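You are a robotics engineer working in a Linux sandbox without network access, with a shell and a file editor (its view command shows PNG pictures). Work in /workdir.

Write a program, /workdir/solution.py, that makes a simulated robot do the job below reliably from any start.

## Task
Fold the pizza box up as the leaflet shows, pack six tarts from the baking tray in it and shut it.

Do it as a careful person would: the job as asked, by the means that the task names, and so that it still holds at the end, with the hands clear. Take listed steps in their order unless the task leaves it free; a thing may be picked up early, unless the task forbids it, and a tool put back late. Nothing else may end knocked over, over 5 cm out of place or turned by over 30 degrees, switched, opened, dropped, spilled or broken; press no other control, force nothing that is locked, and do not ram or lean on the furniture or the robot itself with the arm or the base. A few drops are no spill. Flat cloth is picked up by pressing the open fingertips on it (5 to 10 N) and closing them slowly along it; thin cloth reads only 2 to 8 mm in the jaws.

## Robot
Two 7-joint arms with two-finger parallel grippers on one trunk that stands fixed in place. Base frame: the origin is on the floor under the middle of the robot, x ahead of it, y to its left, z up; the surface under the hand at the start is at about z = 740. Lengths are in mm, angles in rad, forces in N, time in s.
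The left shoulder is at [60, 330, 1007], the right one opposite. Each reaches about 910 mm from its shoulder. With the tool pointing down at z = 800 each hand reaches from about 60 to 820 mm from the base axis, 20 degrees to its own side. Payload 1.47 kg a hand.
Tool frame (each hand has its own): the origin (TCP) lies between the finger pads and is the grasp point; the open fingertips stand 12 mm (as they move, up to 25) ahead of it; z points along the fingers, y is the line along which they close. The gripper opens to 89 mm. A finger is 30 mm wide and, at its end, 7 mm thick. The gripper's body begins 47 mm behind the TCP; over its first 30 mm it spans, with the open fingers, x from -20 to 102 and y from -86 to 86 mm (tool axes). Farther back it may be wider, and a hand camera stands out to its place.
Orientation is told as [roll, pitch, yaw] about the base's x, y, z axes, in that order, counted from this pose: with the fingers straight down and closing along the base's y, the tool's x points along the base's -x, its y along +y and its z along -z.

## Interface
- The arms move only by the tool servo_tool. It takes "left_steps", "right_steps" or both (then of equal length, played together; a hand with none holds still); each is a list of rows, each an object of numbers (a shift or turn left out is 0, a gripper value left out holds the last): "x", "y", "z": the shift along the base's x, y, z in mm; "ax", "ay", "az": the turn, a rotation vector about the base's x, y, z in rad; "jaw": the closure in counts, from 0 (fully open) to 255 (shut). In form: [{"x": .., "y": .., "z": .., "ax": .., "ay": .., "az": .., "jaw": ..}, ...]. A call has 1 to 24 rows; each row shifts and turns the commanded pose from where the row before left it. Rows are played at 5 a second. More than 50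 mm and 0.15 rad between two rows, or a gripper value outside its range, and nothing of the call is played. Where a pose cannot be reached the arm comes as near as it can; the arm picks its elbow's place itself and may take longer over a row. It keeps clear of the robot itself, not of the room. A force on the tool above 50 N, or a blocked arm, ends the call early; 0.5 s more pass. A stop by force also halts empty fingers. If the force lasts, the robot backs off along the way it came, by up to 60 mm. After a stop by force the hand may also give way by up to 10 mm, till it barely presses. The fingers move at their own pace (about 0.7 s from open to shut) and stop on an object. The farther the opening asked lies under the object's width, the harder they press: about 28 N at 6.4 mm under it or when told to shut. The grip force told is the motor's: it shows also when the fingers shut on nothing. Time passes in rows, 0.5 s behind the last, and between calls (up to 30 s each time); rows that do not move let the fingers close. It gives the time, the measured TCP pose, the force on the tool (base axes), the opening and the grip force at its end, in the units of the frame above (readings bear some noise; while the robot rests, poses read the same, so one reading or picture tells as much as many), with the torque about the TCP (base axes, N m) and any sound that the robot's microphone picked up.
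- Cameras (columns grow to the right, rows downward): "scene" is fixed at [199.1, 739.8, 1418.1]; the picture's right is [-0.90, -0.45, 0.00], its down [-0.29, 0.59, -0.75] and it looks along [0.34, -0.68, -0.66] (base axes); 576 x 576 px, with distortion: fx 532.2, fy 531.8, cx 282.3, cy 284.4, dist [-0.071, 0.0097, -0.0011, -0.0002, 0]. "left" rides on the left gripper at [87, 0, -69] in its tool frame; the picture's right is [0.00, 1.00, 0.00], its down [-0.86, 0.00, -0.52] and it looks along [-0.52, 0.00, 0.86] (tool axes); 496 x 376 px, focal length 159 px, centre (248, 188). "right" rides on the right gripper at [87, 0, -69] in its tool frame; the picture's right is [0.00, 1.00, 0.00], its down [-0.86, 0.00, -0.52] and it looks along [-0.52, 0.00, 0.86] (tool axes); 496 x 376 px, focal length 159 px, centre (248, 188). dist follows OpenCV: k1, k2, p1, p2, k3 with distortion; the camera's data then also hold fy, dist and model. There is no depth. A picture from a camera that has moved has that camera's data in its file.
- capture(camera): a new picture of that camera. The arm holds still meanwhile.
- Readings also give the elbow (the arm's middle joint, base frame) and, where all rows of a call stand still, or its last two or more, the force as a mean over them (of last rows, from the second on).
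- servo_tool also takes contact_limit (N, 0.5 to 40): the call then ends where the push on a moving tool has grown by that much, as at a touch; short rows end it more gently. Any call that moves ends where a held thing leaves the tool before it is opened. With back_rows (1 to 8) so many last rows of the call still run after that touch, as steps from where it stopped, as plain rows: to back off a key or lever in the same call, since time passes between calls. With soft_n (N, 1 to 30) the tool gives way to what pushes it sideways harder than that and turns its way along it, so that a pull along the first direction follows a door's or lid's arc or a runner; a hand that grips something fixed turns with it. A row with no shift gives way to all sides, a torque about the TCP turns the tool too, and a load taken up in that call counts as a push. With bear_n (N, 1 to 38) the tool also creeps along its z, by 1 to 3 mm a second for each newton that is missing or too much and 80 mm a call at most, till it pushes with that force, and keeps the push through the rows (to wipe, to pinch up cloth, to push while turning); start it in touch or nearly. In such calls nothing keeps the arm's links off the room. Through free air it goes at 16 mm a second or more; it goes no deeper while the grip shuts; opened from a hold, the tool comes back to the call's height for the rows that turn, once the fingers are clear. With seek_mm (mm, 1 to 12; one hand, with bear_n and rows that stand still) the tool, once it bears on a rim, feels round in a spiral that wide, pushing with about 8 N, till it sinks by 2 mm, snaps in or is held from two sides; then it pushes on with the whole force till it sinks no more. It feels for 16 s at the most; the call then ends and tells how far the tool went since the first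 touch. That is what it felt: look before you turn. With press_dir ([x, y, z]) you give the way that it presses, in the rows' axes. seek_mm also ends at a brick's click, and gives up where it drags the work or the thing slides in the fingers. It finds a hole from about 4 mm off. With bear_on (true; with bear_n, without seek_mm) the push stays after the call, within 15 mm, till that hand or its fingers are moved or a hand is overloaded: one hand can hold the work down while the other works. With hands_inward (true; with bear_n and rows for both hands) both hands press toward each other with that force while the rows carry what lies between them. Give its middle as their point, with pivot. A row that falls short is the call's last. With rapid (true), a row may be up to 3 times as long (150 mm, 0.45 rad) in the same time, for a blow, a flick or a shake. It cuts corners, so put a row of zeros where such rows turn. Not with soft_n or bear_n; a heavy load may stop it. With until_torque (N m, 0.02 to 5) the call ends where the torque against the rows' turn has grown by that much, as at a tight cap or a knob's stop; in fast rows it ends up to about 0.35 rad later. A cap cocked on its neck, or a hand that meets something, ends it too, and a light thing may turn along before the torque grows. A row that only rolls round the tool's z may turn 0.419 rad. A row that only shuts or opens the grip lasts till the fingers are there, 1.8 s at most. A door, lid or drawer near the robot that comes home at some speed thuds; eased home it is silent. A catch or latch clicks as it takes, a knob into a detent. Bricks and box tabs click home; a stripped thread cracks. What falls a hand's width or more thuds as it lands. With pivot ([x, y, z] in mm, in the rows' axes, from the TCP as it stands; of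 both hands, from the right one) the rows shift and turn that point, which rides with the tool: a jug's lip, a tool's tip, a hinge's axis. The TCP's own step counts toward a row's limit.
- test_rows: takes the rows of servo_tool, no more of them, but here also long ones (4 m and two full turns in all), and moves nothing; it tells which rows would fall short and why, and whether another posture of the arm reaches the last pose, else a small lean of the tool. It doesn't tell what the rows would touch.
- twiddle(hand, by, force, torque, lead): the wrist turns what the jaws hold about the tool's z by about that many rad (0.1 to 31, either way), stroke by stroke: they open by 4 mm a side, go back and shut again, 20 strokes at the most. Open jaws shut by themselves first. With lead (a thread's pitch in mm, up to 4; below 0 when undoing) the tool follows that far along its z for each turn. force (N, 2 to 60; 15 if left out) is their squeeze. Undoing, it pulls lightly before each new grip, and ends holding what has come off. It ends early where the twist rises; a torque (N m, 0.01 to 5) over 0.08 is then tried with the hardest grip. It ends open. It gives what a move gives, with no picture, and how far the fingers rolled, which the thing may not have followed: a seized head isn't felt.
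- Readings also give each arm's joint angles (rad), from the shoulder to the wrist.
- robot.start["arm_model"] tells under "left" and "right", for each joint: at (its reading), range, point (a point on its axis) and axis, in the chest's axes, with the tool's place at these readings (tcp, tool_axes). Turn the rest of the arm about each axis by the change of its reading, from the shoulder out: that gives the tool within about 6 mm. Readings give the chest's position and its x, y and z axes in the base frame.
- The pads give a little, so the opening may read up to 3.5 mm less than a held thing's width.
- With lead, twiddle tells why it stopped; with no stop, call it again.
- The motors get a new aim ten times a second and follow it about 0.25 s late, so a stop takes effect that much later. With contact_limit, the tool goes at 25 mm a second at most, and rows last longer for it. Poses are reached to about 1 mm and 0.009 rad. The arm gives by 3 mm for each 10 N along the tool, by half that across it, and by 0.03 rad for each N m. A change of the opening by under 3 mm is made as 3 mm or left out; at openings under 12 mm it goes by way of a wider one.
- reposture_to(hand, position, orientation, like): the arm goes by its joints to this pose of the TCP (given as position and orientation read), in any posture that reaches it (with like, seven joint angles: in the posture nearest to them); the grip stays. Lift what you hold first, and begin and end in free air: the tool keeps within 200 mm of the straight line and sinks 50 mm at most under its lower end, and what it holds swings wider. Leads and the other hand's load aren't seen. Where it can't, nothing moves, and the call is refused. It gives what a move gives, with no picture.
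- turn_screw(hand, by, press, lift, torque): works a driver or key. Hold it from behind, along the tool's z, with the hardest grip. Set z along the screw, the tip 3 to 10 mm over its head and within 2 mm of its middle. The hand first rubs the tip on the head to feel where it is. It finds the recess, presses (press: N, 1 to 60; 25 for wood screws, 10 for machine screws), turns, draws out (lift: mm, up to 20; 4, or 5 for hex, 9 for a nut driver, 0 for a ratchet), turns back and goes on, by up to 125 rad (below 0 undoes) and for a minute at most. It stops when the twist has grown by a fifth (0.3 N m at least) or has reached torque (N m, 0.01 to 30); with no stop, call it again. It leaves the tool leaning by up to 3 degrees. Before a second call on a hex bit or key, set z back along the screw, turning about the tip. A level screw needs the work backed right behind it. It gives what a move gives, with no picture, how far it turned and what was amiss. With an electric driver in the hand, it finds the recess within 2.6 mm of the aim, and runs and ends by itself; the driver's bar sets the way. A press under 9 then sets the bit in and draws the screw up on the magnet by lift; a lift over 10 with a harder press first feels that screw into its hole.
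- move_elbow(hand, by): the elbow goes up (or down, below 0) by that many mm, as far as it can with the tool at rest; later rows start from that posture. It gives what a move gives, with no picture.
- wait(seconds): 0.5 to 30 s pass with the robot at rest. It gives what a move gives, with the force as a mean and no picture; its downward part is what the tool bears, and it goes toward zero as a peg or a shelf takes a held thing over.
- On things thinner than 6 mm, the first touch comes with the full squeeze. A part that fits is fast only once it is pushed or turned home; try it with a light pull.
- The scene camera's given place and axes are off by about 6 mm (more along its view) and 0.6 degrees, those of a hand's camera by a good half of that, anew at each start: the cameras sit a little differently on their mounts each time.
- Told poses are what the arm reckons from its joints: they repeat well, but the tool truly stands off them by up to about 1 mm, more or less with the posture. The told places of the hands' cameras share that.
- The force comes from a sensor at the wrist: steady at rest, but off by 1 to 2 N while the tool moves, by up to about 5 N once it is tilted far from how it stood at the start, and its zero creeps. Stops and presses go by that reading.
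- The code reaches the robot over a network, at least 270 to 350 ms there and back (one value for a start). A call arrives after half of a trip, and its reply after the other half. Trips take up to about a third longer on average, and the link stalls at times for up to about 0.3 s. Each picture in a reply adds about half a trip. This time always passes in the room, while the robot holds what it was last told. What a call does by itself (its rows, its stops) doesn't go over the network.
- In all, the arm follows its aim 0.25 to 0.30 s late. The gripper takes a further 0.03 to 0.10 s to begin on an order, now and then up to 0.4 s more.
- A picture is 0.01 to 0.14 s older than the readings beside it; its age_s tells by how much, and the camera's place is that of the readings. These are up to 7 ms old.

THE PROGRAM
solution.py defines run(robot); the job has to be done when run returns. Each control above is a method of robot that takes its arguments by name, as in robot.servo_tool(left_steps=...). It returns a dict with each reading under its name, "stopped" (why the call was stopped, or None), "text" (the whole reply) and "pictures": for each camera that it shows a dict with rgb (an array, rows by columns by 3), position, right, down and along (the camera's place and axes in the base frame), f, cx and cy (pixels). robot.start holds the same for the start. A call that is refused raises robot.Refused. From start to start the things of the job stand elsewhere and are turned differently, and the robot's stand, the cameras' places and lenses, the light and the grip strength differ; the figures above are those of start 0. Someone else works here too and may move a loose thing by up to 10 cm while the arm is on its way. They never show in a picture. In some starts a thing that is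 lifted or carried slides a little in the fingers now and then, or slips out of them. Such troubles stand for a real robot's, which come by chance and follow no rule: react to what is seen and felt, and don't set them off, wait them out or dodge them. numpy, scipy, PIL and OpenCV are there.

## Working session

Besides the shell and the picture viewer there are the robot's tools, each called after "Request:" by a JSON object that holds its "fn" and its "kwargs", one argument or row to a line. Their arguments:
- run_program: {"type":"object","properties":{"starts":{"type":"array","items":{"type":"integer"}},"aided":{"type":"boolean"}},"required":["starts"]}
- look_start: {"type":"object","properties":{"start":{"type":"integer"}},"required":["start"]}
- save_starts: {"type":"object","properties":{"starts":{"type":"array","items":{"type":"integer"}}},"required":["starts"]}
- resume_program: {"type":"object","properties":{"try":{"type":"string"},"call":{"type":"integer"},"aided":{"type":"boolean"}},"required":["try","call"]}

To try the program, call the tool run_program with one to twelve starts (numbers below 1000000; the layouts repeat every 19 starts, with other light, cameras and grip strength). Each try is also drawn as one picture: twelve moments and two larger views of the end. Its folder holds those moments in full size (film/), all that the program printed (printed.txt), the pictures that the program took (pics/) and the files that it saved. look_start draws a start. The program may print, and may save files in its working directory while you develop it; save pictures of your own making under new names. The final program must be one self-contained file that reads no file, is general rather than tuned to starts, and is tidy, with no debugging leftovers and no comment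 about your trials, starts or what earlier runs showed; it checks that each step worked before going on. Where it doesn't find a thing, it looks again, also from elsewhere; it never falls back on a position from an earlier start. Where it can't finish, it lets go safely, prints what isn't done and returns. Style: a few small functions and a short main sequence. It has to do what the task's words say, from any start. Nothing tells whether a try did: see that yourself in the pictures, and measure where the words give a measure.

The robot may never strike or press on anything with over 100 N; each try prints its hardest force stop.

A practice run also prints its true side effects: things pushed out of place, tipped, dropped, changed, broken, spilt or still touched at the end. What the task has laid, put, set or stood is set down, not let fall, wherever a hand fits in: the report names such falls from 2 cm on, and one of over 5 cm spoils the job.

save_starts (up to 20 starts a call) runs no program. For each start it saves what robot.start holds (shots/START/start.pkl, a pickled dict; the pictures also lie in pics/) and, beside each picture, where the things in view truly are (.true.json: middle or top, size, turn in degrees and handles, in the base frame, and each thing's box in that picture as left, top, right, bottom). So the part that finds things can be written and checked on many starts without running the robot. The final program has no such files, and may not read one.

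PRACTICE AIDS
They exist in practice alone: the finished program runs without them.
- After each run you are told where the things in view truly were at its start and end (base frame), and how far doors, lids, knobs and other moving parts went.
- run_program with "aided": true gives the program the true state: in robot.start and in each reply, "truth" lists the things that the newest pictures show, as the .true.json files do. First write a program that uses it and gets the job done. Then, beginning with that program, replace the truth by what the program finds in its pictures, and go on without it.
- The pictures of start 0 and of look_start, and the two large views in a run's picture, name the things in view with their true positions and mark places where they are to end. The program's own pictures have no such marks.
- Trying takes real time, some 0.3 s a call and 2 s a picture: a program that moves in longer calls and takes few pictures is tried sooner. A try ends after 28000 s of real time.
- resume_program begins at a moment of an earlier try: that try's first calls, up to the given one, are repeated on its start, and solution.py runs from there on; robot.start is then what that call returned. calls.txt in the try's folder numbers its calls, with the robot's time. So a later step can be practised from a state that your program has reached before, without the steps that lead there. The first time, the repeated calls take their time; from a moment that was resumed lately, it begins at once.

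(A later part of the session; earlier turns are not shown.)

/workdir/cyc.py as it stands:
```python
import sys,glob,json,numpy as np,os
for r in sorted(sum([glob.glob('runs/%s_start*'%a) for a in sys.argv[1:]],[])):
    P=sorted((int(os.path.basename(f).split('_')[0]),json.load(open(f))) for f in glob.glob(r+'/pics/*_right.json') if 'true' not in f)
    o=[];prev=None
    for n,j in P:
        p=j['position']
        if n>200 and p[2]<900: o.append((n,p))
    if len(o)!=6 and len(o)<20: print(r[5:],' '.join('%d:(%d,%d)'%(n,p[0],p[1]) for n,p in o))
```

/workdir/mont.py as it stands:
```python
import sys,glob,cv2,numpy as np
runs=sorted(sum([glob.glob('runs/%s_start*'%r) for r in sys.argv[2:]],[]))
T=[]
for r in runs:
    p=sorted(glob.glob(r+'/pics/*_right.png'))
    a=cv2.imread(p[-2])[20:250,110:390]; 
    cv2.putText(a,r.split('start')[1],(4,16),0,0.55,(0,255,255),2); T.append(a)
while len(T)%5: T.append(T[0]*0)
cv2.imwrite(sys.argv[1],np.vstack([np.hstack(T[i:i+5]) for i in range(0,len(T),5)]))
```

Request:
{"fn": "run_program", "kwargs": {
  "starts": [240076,240077,240078,240079,240080,240082]
}}

```text
start 240076: the program ran to its end; ended at 1080 s after 486 calls; force stops 0; side effects: none; picture: runs/157_start240076/film.png
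truly, at the start (base frame, mm): pizza box middle [595.0, 336.0, 741.0], turned -16.0 degrees; tart middle [670.0, 33.0, 754.0], turned -38.0 degrees; pizza box inside top [596.0, 338.0, 743.0], turned -16.0 degrees; tart middle [591.0, -56.0, 754.0], turned -95.0 degrees; tart middle [586.0, 27.0, 754.0], turned -152.0 degrees; tart middle [507.0, -61.0, 754.0], turned 151.0 degrees; tart middle [675.0, -50.0, 754.0], turned 19.0 degrees; tart middle [502.0, 22.0, 754.0], turned 94.0 degrees; pizza box left side middle [481.0, 370.0, 741.0], turned to 0.0 degrees (shut 90.0, open 0.0); pizza box left front ear middle [445.0, 248.0, 741.0], turned to -0.0 degrees (shut 90.0, open 0.0); pizza box front wall middle [560.0, 217.0, 741.0], turned to -0.0 degrees (shut 90.0, open 0.0); pizza box wall top middle [553.0, 192.0, 741.0], turned to 0.0 degrees (shut 90.0, open 0.0); pizza box left back ear middle [516.0, 488.0, 741.0], turned to 0.0 degrees (shut 90.0, open 0.0); pizza box inner wall middle [545.0, 168.0, 741.0], turned to 0.0 degrees (shut 90.0, open 0.0); pizza box back wall middle [630.0, 455.0, 741.0], turned to -0.0 degrees (shut 90.0, open 0.0); baking tray middle [589.0, -14.0, 744.0], turned 94.0 degrees
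truly, at the end (base frame, mm): pizza box middle [437.0, 218.0, 741.0], turned 0.0 degrees; pizza box inside top [437.0, 220.0, 743.0], turned 0.0 degrees; tart middle [382.0, 268.0, 753.0], turned 151.0 degrees; pizza box wall top middle [436.0, 119.0, 786.0], turned to 92.1 degrees (shut 90.0, open 0.0); pizza box front wall middle [436.0, 116.0, 764.0], turned to 89.4 degrees (shut 90.0, open 0.0); pizza box inner wall middle [436.0, 123.0, 764.0], turned to 87.0 degrees (shut 90.0, open 0.0); pizza box lid flap middle [436.0, 128.0, 762.0], turned to 85.1 degrees (shut 90.0, open 0.0); pizza box lid middle [437.0, 225.0, 783.0], turned to 94.6 degrees (shut 90.0, open 0.0); pizza box right front ear middle [504.0, 119.0, 764.0], turned to 89.6 degrees (shut 90.0, open 0.0); pizza box left lid wing middle [345.0, 223.0, 766.0], turned to 90.4 degrees (shut 90.0, open 0.0); pizza box left side middle [340.0, 219.0, 764.0], turned to 90.2 degrees (shut 90.0, open 0.0); pizza box right lid wing middle [528.0, 222.0, 766.0], turned to 91.9 degrees (shut 90.0, open 0.0); pizza box right side middle [533.0, 217.0, 764.0], turned to 90.1 degrees (shut 90.0, open 0.0); pizza box left back ear middle [366.0, 317.0, 764.0], turned to 89.4 degrees (shut 90.0, open 0.0); pizza box back wall middle [437.0, 321.0, 764.0], turned to 87.3 degrees (shut 90.0, open 0.0); pizza box right back ear middle [508.0, 316.0, 764.0], turned to 89.4 degrees (shut 90.0, open 0.0)
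truly, parts that move: pizza box left side turns from 90 (shut) to 0 (open) degrees: 0 at the start, 0 to 155.2 on the way, 90.2 at the end; pizza box left front ear turns from 90 (shut) to 0 (open) degrees: -0 at the start, -61.1 to 154 on the way, 89.6 at the end; pizza box front wall turns from 90 (shut) to 0 (open) degrees: -0 at the start, -0 to 90.8 on the way, 89.4 at the end; pizza box wall top turns from 90 (shut) to 0 (open) degrees: 0 at the start, 0 to 98.5 on the way, 92.1 at the end; pizza box left back ear turns from 90 (shut) to 0 (open) degrees: 0 at the start, -61.1 to 149.1 on the way, 89.4 at the end; pizza box inner wall turns from 90 (shut) to 0 (open) degrees: 0 at the start, 0 to 109.7 on the way, 87 at the end; pizza box back wall turns from 90 (shut) to 0 (open) degrees: -0 at the start, -2.4 to 90.5 on the way, 87.3 at the end; pizza box left lid wing turns from 90 (shut) to 0 (open) degrees: 0 at the start, -1.6 to 157 on the way, 90.4 at the end
A tart has slipped out of the jaws; looking for it.
The box is folded, packed with six tarts and shut.

start 240077: the program ran to its end; ended at 1014 s after 452 calls; force stops 0; side effects: none; picture: runs/157_start240077/film.png
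truly, at the start (base frame, mm): pizza box middle [556.0, 210.0, 741.0], turned -12.0 degrees; tart middle [652.0, -82.0, 754.0], turned -46.0 degrees; pizza box inside top [556.0, 212.0, 743.0], turned -12.0 degrees; tart middle [562.0, -158.0, 754.0], turned -103.0 degrees; tart middle [485.0, -69.0, 754.0], turned 86.0 degrees; tart middle [569.0, -76.0, 754.0], turned -160.0 degrees; tart middle [479.0, -152.0, 754.0], turned 143.0 degrees; tart middle [646.0, -165.0, 754.0], turned 11.0 degrees; rinse arm middle [605.0, -310.0, 762.0], turned 0.0 degrees; wash arm middle [605.0, -385.0, 764.0], turned 0.0 degrees; wash nozzle middle [495.0, -465.0, 764.0], turned -90.0 degrees; baking tray middle [566.0, -117.0, 744.0], turned 86.0 degrees; pizza box left front ear middle [414.0, 110.0, 741.0], turned to -0.0 degrees (shut 90.0, open 0.0); wash nozzle middle [495.0, -515.0, 764.0], turned -90.0 degrees; pizza box left side middle [439.0, 234.0, 741.0], turned to 0.0 degrees (shut 90.0, open 0.0); pizza box front wall middle [531.0, 88.0, 741.0], turned to -0.0 degrees (shut 90.0, open 0.0)
truly, at the end (base frame, mm): pizza box middle [437.0, 114.0, 741.0], turned 0.0 degrees; tart middle [493.0, 164.0, 753.0], turned 143.0 degrees; pizza box inside top [437.0, 116.0, 743.0], turned 0.0 degrees; tart middle [387.0, 163.0, 753.0], turned 85.0 degrees; pizza box wall top middle [437.0, 16.0, 786.0], turned to 91.8 degrees (shut 90.0, open 0.0); pizza box front wall middle [437.0, 12.0, 764.0], turned to 89.4 degrees (shut 90.0, open 0.0); pizza box inner wall middle [437.0, 20.0, 764.0], turned to 87.3 degrees (shut 90.0, open 0.0); pizza box lid flap middle [437.0, 24.0, 762.0], turned to 85.1 degrees (shut 90.0, open 0.0); pizza box lid middle [437.0, 121.0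, 783.0], turned to 94.5 degrees (shut 90.0, open 0.0); pizza box left lid wing middle [346.0, 119.0, 766.0], turned to 92.3 degrees (shut 90.0, open 0.0); pizza box left side middle [340.0, 114.0, 764.0], turned to 89.9 degrees (shut 90.0, open 0.0); pizza box right lid wing middle [528.0, 119.0, 766.0], turned to 92.0 degrees (shut 90.0, open 0.0); pizza box right side middle [533.0, 114.0, 764.0], turned to 90.0 degrees (shut 90.0, open 0.0); pizza box left back ear middle [366.0, 213.0, 764.0], turned to 89.4 degrees (shut 90.0, open 0.0); pizza box back wall middle [437.0, 217.0, 764.0], turned to 87.3 degrees (shut 90.0, open 0.0); baking tray middle [566.0, -117.0, 744.0], turned 86.0 degrees
truly, parts that move: pizza box left front ear turns from 90 (shut) to 0 (open) degrees: -0 at the start, -54.6 to 149.6 on the way, 89.6 at the end; pizza box left side turns from 90 (shut) to 0 (open) degrees: 0 at the start, 0 to 153.3 on the way, 89.9 at the end; pizza box front wall turns from 90 (shut) to 0 (open) degrees: -0 at the start, -0 to 90.7 on the way, 89.4 at the end; pizza box left lid wing turns from 90 (shut) to 0 (open) degrees: 0 at the start, -1 to 158.8 on the way, 92.3 at the end; pizza box left back ear turns from 90 (shut) to 0 (open) degrees: 0 at the start, -54.6 to 149.9 on the way, 89.4 at the end; pizza box lid turns from 90 (shut) to 0 (open) degrees: 0 at the start, -1.4 to 94.5 on the way, 94.5 at the end; pizza box lid flap turns from 90 (shut) to 0 (open) degrees: 0 at the start, -1.6 to 114.2 on the way, 85.1 at the end; pizza box inner wall turns from 90 (shut) to 0 (open) degrees: 0 at the start, 0 to 109.1 on the way, 87.3 at the end
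The box is folded, packed with six tarts and shut.

start 240078: the program ran to its end; ended at 1146 s after 519 calls; force stops 1, the hardest at 50 N; side effects: none; picture: runs/157_start240078/film.png
truly, at the start (base frame, mm): pizza box middle [558.0, 257.0, 741.0], turned 8.0 degrees; tart middle [664.0, -35.0, 754.0], turned -159.0 degrees; pizza box inside top [557.0, 259.0, 743.0], turned 8.0 degrees; tart middle [660.0, -117.0, 754.0], turned -102.0 degrees; tart middle [748.0, -38.0, 754.0], turned -45.0 degrees; tart middle [580.0, -31.0, 754.0], turned 87.0 degrees; tart middle [744.0, -121.0, 754.0], turned 12.0 degrees; tart middle [576.0, -113.0, 754.0], turned 144.0 degrees; pizza box left side middle [440.0, 241.0, 741.0], turned to 0.0 degrees (shut 90.0, open 0.0); pizza box left front ear middle [457.0, 115.0, 741.0], turned to -0.0 degrees (shut 90.0, open 0.0); pizza box front wall middle [575.0, 134.0, 741.0], turned to -0.0 degrees (shut 90.0, open 0.0); pizza box wall top middle [578.0, 108.0, 741.0], turned to 0.0 degrees (shut 90.0, open 0.0); rinse arm middle [655.0, -260.0, 762.0], turned 0.0 degrees; wash nozzle middle [545.0, -415.0, 764.0], turned -90.0 degrees; pizza box inner wall middle [582.0, 83.0, 741.0], turned to 0.0 degrees (shut 90.0, open 0.0); pizza box left back ear middle [423.0, 363.0, 741.0], turned to 0.0 degrees (shut 90.0, open 0.0)
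truly, at the end (base frame, mm): pizza box middle [437.0, 150.0, 741.0], turned 0.0 degrees; pizza box inside top [437.0, 152.0, 743.0], turned 0.0 degrees; tart middle [493.0, 124.0, 753.0], turned -158.0 degrees; pizza box wall top middle [437.0, 51.0, 786.0], turned to 91.9 degrees (shut 90.0, open 0.0); pizza box front wall middle [437.0, 48.0, 764.0], turned to 89.4 degrees (shut 90.0, open 0.0); pizza box inner wall middle [437.0, 55.0, 764.0], turned to 87.2 degrees (shut 90.0, open 0.0); pizza box lid flap middle [437.0, 60.0, 762.0], turned to 85.1 degrees (shut 90.0, open 0.0); pizza box lid middle [437.0, 157.0, 783.0], turned to 94.5 degrees (shut 90.0, open 0.0); pizza box left lid wing middle [346.0, 155.0, 766.0], turned to 92.8 degrees (shut 90.0, open 0.0); pizza box left side middle [341.0, 150.0, 764.0], turned to 90.2 degrees (shut 90.0, open 0.0); pizza box right lid wing middle [529.0, 154.0, 766.0], turned to 91.4 degrees (shut 90.0, open 0.0); pizza box right side middle [534.0, 150.0, 764.0], turned to 90.0 degrees (shut 90.0, open 0.0); pizza box left back ear middle [367.0, 249.0, 764.0], turned to 89.4 degrees (shut 90.0, open 0.0); pizza box back wall middle [438.0, 253.0, 764.0], turned to 87.3 degrees (shut 90.0, open 0.0); pizza box right back ear middle [509.0, 248.0, 764.0], turned to 89.4 degrees (shut 90.0, open 0.0); baking tray middle [662.0, -76.0, 744.0], turned 87.0 degrees
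truly, parts that move: pizza box left side turns from 90 (shut) to 0 (open) degrees: 0 at the start, 0 to 152.5 on the way, 90.2 at the end; pizza box left front ear turns from 90 (shut) to 0 (open) degrees: -0 at the start, -51.9 to 149.7 on the way, 89.6 at the end; pizza box front wall turns from 90 (shut) to 0 (open) degrees: -0 at the start, -0 to 90.7 on the way, 89.4 at the end; pizza box wall top turns from 90 (shut) to 0 (open) degrees: 0 at the start, 0 to 98.5 on the way, 91.9 at the end; pizza box inner wall turns from 90 (shut) to 0 (open) degrees: 0 at the start, 0 to 109.4 on the way, 87.2 at the end; pizza box left back ear turns from 90 (shut) to 0 (open) degrees: 0 at the start, -51.8 to 149.7 on the way, 89.4 at the end; pizza box left lid wing turns from 90 (shut) to 0 (open) degrees: 0 at the start, -1.3 to 159.2 on the way, 92.8 at the end; pizza box lid turns from 90 (shut) to 0 (open) degrees: 0 at the start, -1.4 to 94.5 on the way, 94.5 at the end
Letting go: a move was stopped: stopped in row 10 (right hand): the force on the tool passed its limit at 50 N (the readings are from after the stop); the commanded pose is now the measured one
The box is folded, packed with six tarts and shut.

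start 240079: the program ran to its end; ended at 1075 s after 477 calls; force stops 0; side effects: none; picture: runs/157_start240079/film.png
truly, at the start (base frame, mm): pizza box middle [558.0, 186.0, 741.0], turned -12.0 degrees; tart middle [500.0, -64.0, 754.0], turned 85.0 degrees; pizza box inside top [558.0, 188.0, 743.0], turned -12.0 degrees; tart middle [583.0, -72.0, 754.0], turned -161.0 degrees; tart middle [492.0, -147.0, 754.0], turned 142.0 degrees; tart middle [667.0, -80.0, 754.0], turned -47.0 degrees; tart middle [659.0, -162.0, 754.0], turned 10.0 degrees; tart middle [575.0, -154.0, 754.0], turned -104.0 degrees; pizza box left side middle [441.0, 212.0, 741.0], turned to 0.0 degrees (shut 90.0, open 0.0); pizza box left front ear middle [414.0, 88.0, 741.0], turned to -0.0 degrees (shut 90.0, open 0.0); rinse arm middle [605.0, -310.0, 762.0], turned 0.0 degrees; pizza box front wall middle [531.0, 65.0, 741.0], turned to -0.0 degrees (shut 90.0, open 0.0); pizza box wall top middle [525.0, 40.0, 741.0], turned to 0.0 degrees (shut 90.0, open 0.0); wash arm middle [605.0, -385.0, 764.0], turned 0.0 degrees; wash nozzle middle [495.0, -465.0, 764.0], turned -90.0 degrees; pizza box inner wall middle [520.0, 15.0, 741.0], turned to 0.0 degrees (shut 90.0, open 0.0)
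truly, at the end (base frame, mm): pizza box middle [436.0, 114.0, 741.0], turned 0.0 degrees; tart middle [493.0, 164.0, 753.0], turned 141.0 degrees; pizza box inside top [436.0, 116.0, 743.0], turned 0.0 degrees; tart middle [380.0, 164.0, 753.0], turned 85.0 degrees; pizza box wall top middle [436.0, 16.0, 786.0], turned to 90.9 degrees (shut 90.0, open 0.0); pizza box front wall middle [436.0, 12.0, 764.0], turned to 89.4 degrees (shut 90.0, open 0.0); pizza box inner wall middle [436.0, 20.0, 764.0], turned to 88.2 degrees (shut 90.0, open 0.0); pizza box lid flap middle [436.0, 24.0, 762.0], turned to 85.0 degrees (shut 90.0, open 0.0); pizza box lid middle [436.0, 121.0, 783.0], turned to 94.6 degrees (shut 90.0, open 0.0); pizza box left lid wing middle [345.0, 119.0, 765.0], turned to 92.8 degrees (shut 90.0, open 0.0); pizza box left side middle [340.0, 115.0, 764.0], turned to 90.0 degrees (shut 90.0, open 0.0); pizza box right lid wing middle [527.0, 119.0, 766.0], turned to 94.1 degrees (shut 90.0, open 0.0); pizza box right side middle [533.0, 114.0, 764.0], turned to 90.0 degrees (shut 90.0, open 0.0); pizza box left back ear middle [366.0, 213.0, 764.0], turned to 89.4 degrees (shut 90.0, open 0.0); pizza box back wall middle [437.0, 217.0, 764.0], turned to 87.3 degrees (shut 90.0, open 0.0); pizza box right back ear middle [508.0, 213.0, 764.0], turned to 89.4 degrees (shut 90.0, open 0.0)
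truly, parts that move: pizza box left side turns from 90 (shut) to 0 (open) degrees: 0 at the start, 0 to 151.8 on the way, 90 at the end; pizza box left front ear turns from 90 (shut) to 0 (open) degrees: -0 at the start, -49.5 to 153.4 on the way, 89.6 at the end; pizza box front wall turns from 90 (shut) to 0 (open) degrees: -0 at the start, -0 to 90.7 on the way, 89.4 at the end; pizza box wall top turns from 90 (shut) to 0 (open) degrees: 0 at the start, 0 to 98.5 on the way, 90.9 at the end; pizza box inner wall turns from 90 (shut) to 0 (open) degrees: 0 at the start, 0 to 109.5 on the way, 88.2 at the end; pizza box left lid wing turns from 90 (shut) to 0 (open) degrees: 0 at the start, -1.1 to 157.1 on the way, 92.8 at the end; pizza box left back ear turns from 90 (shut) to 0 (open) degrees: 0 at the start, -49.4 to 150.9 on the way, 89.4 at the end; pizza box lid flap turns from 90 (shut) to 0 (open) degrees: 0 at the start, -1.7 to 114.5 on the way, 85 at the end
The box is folded, packed with six tarts and shut.

start 240080: the program ran to its end; ended at 1063 s after 472 calls; force stops 0; side effects: none; picture: runs/157_start240080/film.png
truly, at the start (base frame, mm): pizza box middle [562.0, 205.0, 741.0], turned -23.0 degrees; tart middle [611.0, -82.0, 754.0], turned -154.0 degrees; pizza box inside top [562.0, 206.0, 743.0], turned -23.0 degrees; tart middle [614.0, -165.0, 754.0], turned -97.0 degrees; tart middle [530.0, -168.0, 754.0], turned 149.0 degrees; tart middle [695.0, -79.0, 754.0], turned -40.0 degrees; tart middle [528.0, -85.0, 754.0], turned 92.0 degrees; tart middle [698.0, -162.0, 754.0], turned 17.0 degrees; pizza box left side middle [452.0, 251.0, 741.0], turned to 0.0 degrees (shut 90.0, open 0.0); pizza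 box left front ear middle [403.0, 134.0, 741.0], turned to -0.0 degrees (shut 90.0, open 0.0); baking tray middle [613.0, -123.0, 744.0], turned 92.0 degrees; pizza box front wall middle [513.0, 90.0, 741.0], turned to -0.0 degrees (shut 90.0, open 0.0); rinse arm middle [605.0, -310.0, 762.0], turned 0.0 degrees; pizza box inner wall middle [493.0, 43.0, 741.0], turned to 0.0 degrees (shut 90.0, open 0.0); pizza box wall top middle [503.0, 66.0, 741.0], turned to 0.0 degrees (shut 90.0, open 0.0); pizza box left back ear middle [501.0, 365.0, 741.0], turned to 0.0 degrees (shut 90.0, open 0.0)
truly, at the end (base frame, mm): pizza box middle [437.0, 97.0, 741.0], turned 0.0 degrees; tart middle [492.0, 146.0, 753.0], turned 92.0 degrees; pizza box inside top [437.0, 99.0, 743.0], turned 0.0 degrees; tart middle [382.0, 146.0, 753.0], turned 149.0 degrees; pizza box wall top middle [436.0, -2.0, 786.0], turned to 91.9 degrees (shut 90.0, open 0.0); pizza box front wall middle [436.0, -5.0, 764.0], turned to 89.4 degrees (shut 90.0, open 0.0); pizza box inner wall middle [436.0, 2.0, 764.0], turned to 87.2 degrees (shut 90.0, open 0.0); pizza box lid flap middle [436.0, 7.0, 762.0], turned to 85.1 degrees (shut 90.0, open 0.0); pizza box lid middle [437.0, 104.0, 783.0], turned to 94.6 degrees (shut 90.0, open 0.0); pizza box right front ear middle [504.0, -2.0, 764.0], turned to 89.6 degrees (shut 90.0, open 0.0); pizza box left lid wing middle [345.0, 102.0, 766.0], turned to 90.3 degrees (shut 90.0, open 0.0); pizza box left side middle [340.0, 97.0, 764.0], turned to 89.9 degrees (shut 90.0, open 0.0); pizza box right lid wing middle [528.0, 101.0, 766.0], turned to 91.8 degrees (shut 90.0, open 0.0); pizza box right side middle [533.0, 96.0, 764.0], turned to 90.0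 degrees (shut 90.0, open 0.0); pizza box left back ear middle [367.0, 196.0, 764.0], turned to 89.4 degrees (shut 90.0, open 0.0); pizza box back wall middle [438.0, 199.0, 764.0], turned to 87.3 degrees (shut 90.0, open 0.0)
truly, parts that move: pizza box left side turns from 90 (shut) to 0 (open) degrees: 0 at the start, 0 to 154.1 on the way, 89.9 at the end; pizza box left front ear turns from 90 (shut) to 0 (open) degrees: -0 at the start, -57.4 to 151.3 on the way, 89.6 at the end; pizza box front wall turns from 90 (shut) to 0 (open) degrees: -0 at the start, -0 to 90.7 on the way, 89.4 at the end; pizza box inner wall turns from 90 (shut) to 0 (open) degrees: 0 at the start, 0 to 109.5 on the way, 87.2 at the end; pizza box wall top turns from 90 (shut) to 0 (open) degrees: 0 at the start, 0 to 98.4 on the way, 91.9 at the end; pizza box left back ear turns from 90 (shut) to 0 (open) degrees: 0 at the start, -57.4 to 150.7 on the way, 89.4 at the end; pizza box left lid wing turns from 90 (shut) to 0 (open) degrees: 0 at the start, 0 to 156.7 on the way, 90.3 at the end; pizza box lid turns from 90 (shut) to 0 (open) degrees: 0 at the start, -1.4 to 94.6 on the way, 94.6 at the end
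The box is folded, packed with six tarts and shut.

start 240082: the program ran to its end; ended at 1028 s after 453 calls; force stops 0; side effects: none; picture: runs/157_start240082/film.png
truly, at the start (base frame, mm): pizza box middle [575.0, 205.0, 741.0], turned -23.0 degrees; tart middle [581.0, -73.0, 754.0], turned -154.0 degrees; pizza box inside top [576.0, 207.0, 743.0], turned -23.0 degrees; tart middle [583.0, -156.0, 754.0], turned -97.0 degrees; tart middle [499.0, -159.0, 754.0], turned 149.0 degrees; tart middle [667.0, -154.0, 754.0], turned 17.0 degrees; tart middle [665.0, -71.0, 754.0], turned -40.0 degrees; tart middle [497.0, -76.0, 754.0], turned 92.0 degrees; pizza box left front ear middle [416.0, 136.0, 741.0], turned to -0.0 degrees (shut 90.0, open 0.0); pizza box front wall middle [526.0, 91.0, 741.0], turned to -0.0 degrees (shut 90.0, open 0.0); pizza box wall top middle [516.0, 67.0, 741.0], turned to 0.0 degrees (shut 90.0, open 0.0); pizza box inner wall middle [506.0, 44.0, 741.0], turned to 0.0 degrees (shut 90.0, open 0.0); pizza box left side middle [466.0, 252.0, 741.0], turned to 0.0 degrees (shut 90.0, open 0.0); pizza box right front ear middle [634.0, 42.0, 741.0], turned to -0.0 degrees (shut 90.0, open 0.0); baking tray middle [582.0, -115.0, 744.0], turned 92.0 degrees; pizza box left back ear middle [515.0, 366.0, 741.0], turned to 0.0 degrees (shut 90.0, open 0.0)
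truly, at the end (base frame, mm): pizza box middle [437.0, 111.0, 741.0], turned 0.0 degrees; tart middle [492.0, 163.0, 753.0], turned 92.0 degrees; pizza box inside top [437.0, 113.0, 743.0], turned 0.0 degrees; tart middle [381.0, 160.0, 753.0], turned 150.0 degrees; pizza box wall top middle [437.0, 12.0, 786.0], turned to 92.0 degrees (shut 90.0, open 0.0); pizza box front wall middle [437.0, 9.0, 764.0], turned to 89.4 degrees (shut 90.0, open 0.0); pizza box inner wall middle [437.0, 16.0, 764.0], turned to 87.1 degrees (shut 90.0, open 0.0); pizza box lid flap middle [437.0, 21.0, 762.0], turned to 85.0 degrees (shut 90.0, open 0.0); pizza box lid middle [437.0, 118.0, 783.0], turned to 94.6 degrees (shut 90.0, open 0.0); pizza box left lid wing middle [346.0, 116.0, 765.0], turned to 91.4 degrees (shut 90.0, open 0.0); pizza box left side middle [341.0, 111.0, 764.0], turned to 89.9 degrees (shut 90.0, open 0.0); pizza box right lid wing middle [529.0, 115.0, 765.0], turned to 91.9 degrees (shut 90.0, open 0.0); pizza box right side middle [534.0, 111.0, 764.0], turned to 90.0 degrees (shut 90.0, open 0.0); pizza box left back ear middle [366.0, 209.0, 764.0], turned to 89.4 degrees (shut 90.0, open 0.0); pizza box back wall middle [437.0, 214.0, 764.0], turned to 87.3 degrees (shut 90.0, open 0.0); pizza box right back ear middle [508.0, 209.0, 764.0], turned to 89.4 degrees (shut 90.0, open 0.0)
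truly, parts that move: pizza box left front ear turns from 90 (shut) to 0 (open) degrees: -0 at the start, -56.7 to 151.9 on the way, 89.6 at the end; pizza box front wall turns from 90 (shut) to 0 (open) degrees: -0 at the start, -0 to 90.7 on the way, 89.4 at the end; pizza box wall top turns from 90 (shut) to 0 (open) degrees: 0 at the start, 0 to 98.5 on the way, 92 at the end; pizza box inner wall turns from 90 (shut) to 0 (open) degrees: 0 at the start, 0 to 109.5 on the way, 87.1 at the end; pizza box left side turns from 90 (shut) to 0 (open) degrees: 0 at the start, -0.1 to 153.9 on the way, 89.9 at the end; pizza box right front ear turns from 90 (shut) to 0 (open) degrees: -0 at the start, -71.2 to 152.8 on the way, 89.6 at the end; pizza box left back ear turns from 90 (shut) to 0 (open) degrees: 0 at the start, -56.7 to 151.3 on the way, 89.4 at the end; pizza box left lid wing turns from 90 (shut) to 0 (open) degrees: 0 at the start, -0.6 to 158.3 on the way, 91.4 at the end
The box is folded, packed with six tarts and shut.
```

```bash
cd /workdir && python3 mont.py m157.png 156 157 && python3 cyc.py 156 157; cmp solution.py clean_v7.py; cat runs/15[67]_*/printed.txt | sort | uniq -c
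```

```text
156_start240070 366:(661,-30) 390:(663,-116) 413:(745,-31) 437:(749,-113) 449:(680,-101) 478:(804,-29) 502:(820,-112)
156_start240072 351:(715,-161) 374:(717,-78) 387:(714,-143) 410:(798,-162) 434:(787,-81) 458:(840,-80) 481:(855,-162)
157_start240078 402:(659,-113) 427:(667,-32) 439:(670,-98) 463:(746,-118) 487:(751,-35) 511:(818,-122) 533:(806,-39)
      1 A tart has slipped out of the jaws; looking for it.
      1 Letting go: a move was stopped: stopped in row 10 (right hand): the force on the tool passed its limit at 50 N (the readings are from after the stop); the commanded pose is now the measured one
     13 The box is folded, packed with six tarts and shut.
```

View /workdir/m157.png

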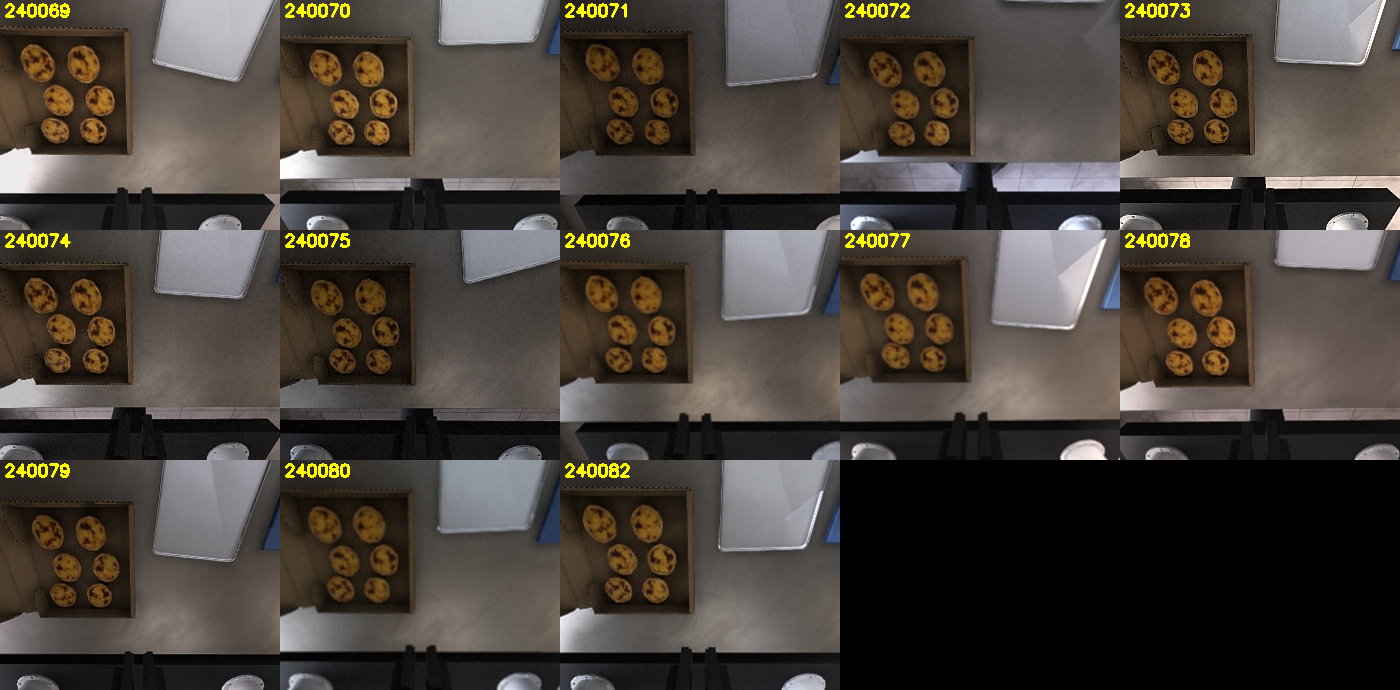

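```bash
cd /workdir && grep -B14 -A1 "reposture_to" runs/157_start240078/calls.txt | sed -n 5,22p | tr '\n' ';'; cmp solution.py clean_v7.py && echo same; grep -niE "trial|start[0-9]|debug|earlier|run [0-9]" solution.py | head
```

```text
--;79 187.3 s servo_tool;80 188.3 s servo_tool;81 190.2 s servo_tool;82 190.5 s capture;83 193.1 s servo_tool;84 193.4 s capture;85 198.2 s servo_tool;86 201.5 s servo_tool;87 204.7 s servo_tool;88 207.3 s servo_tool;89 209.0 s servo_tool;90 211.9 s servo_tool;91 213.6 s servo_tool;92 216.9 s servo_tool;93 219.4 s reposture_to;94 222.2 s reposture_to;95 224.2 s servo_tool;same
87:        trial = tip_at(pose.tip, leant(pose.axes, pose.tip - SHOULDER[hand], angle), pose.opening)
88:        if np.linalg.norm(trial.tcp - WRIST * trial.axes[:, 2] - SHOULDER[hand]) < REACH:
90:    return trial
499:        trial = apply(values)
500:        return np.concatenate([(view.edges(trial)[keep, 0] * normals).sum(1)
623:                    trials = [box.folded({name: angle}) for angle in range(-10, 121, 10)]
624:                    box = likeliest(view, [box] + trials, 12)
```

View /workdir/runs/157_start240078/film.png

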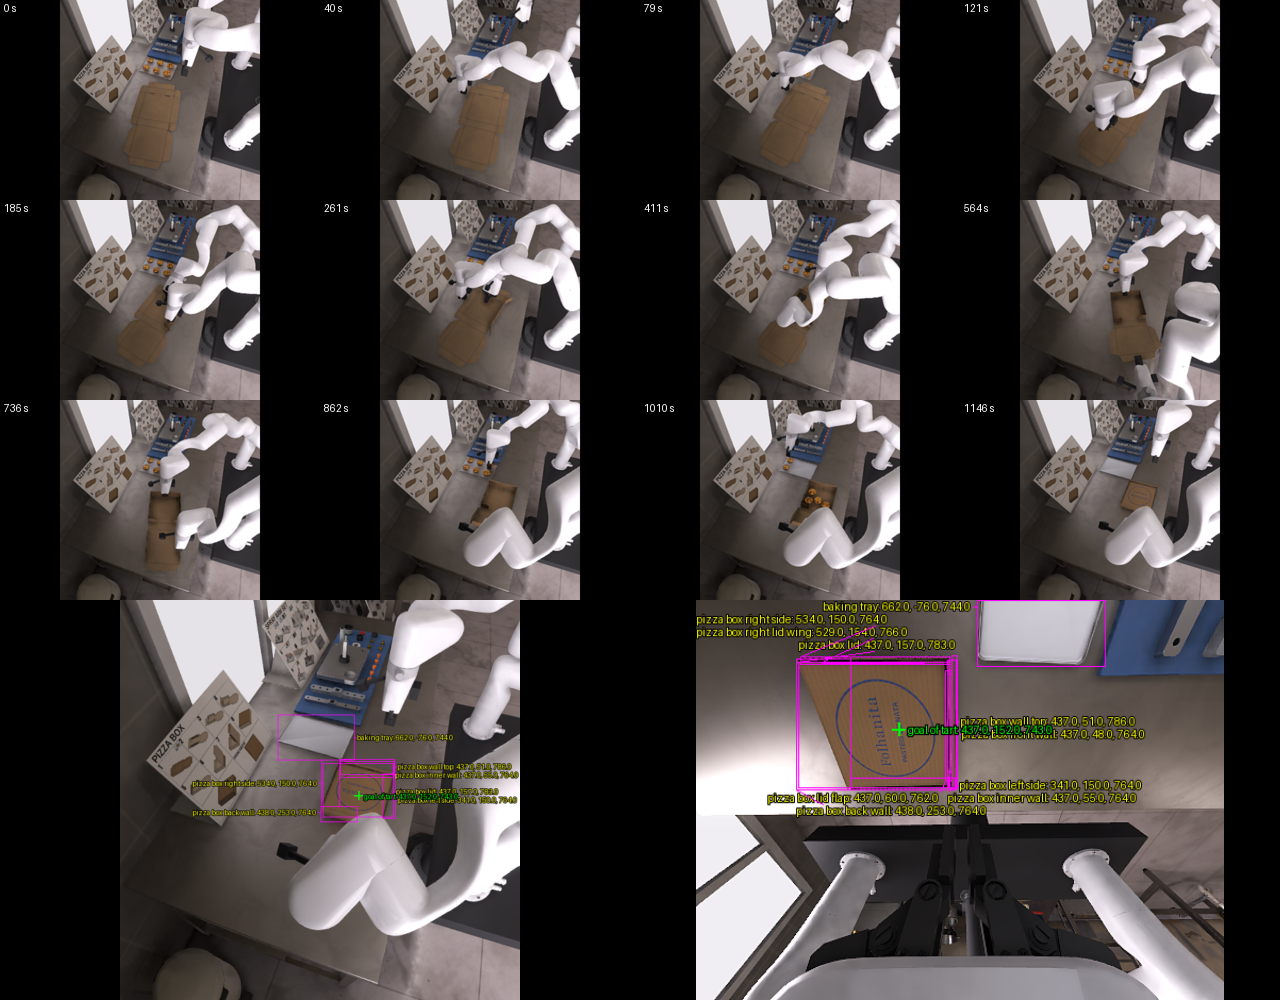

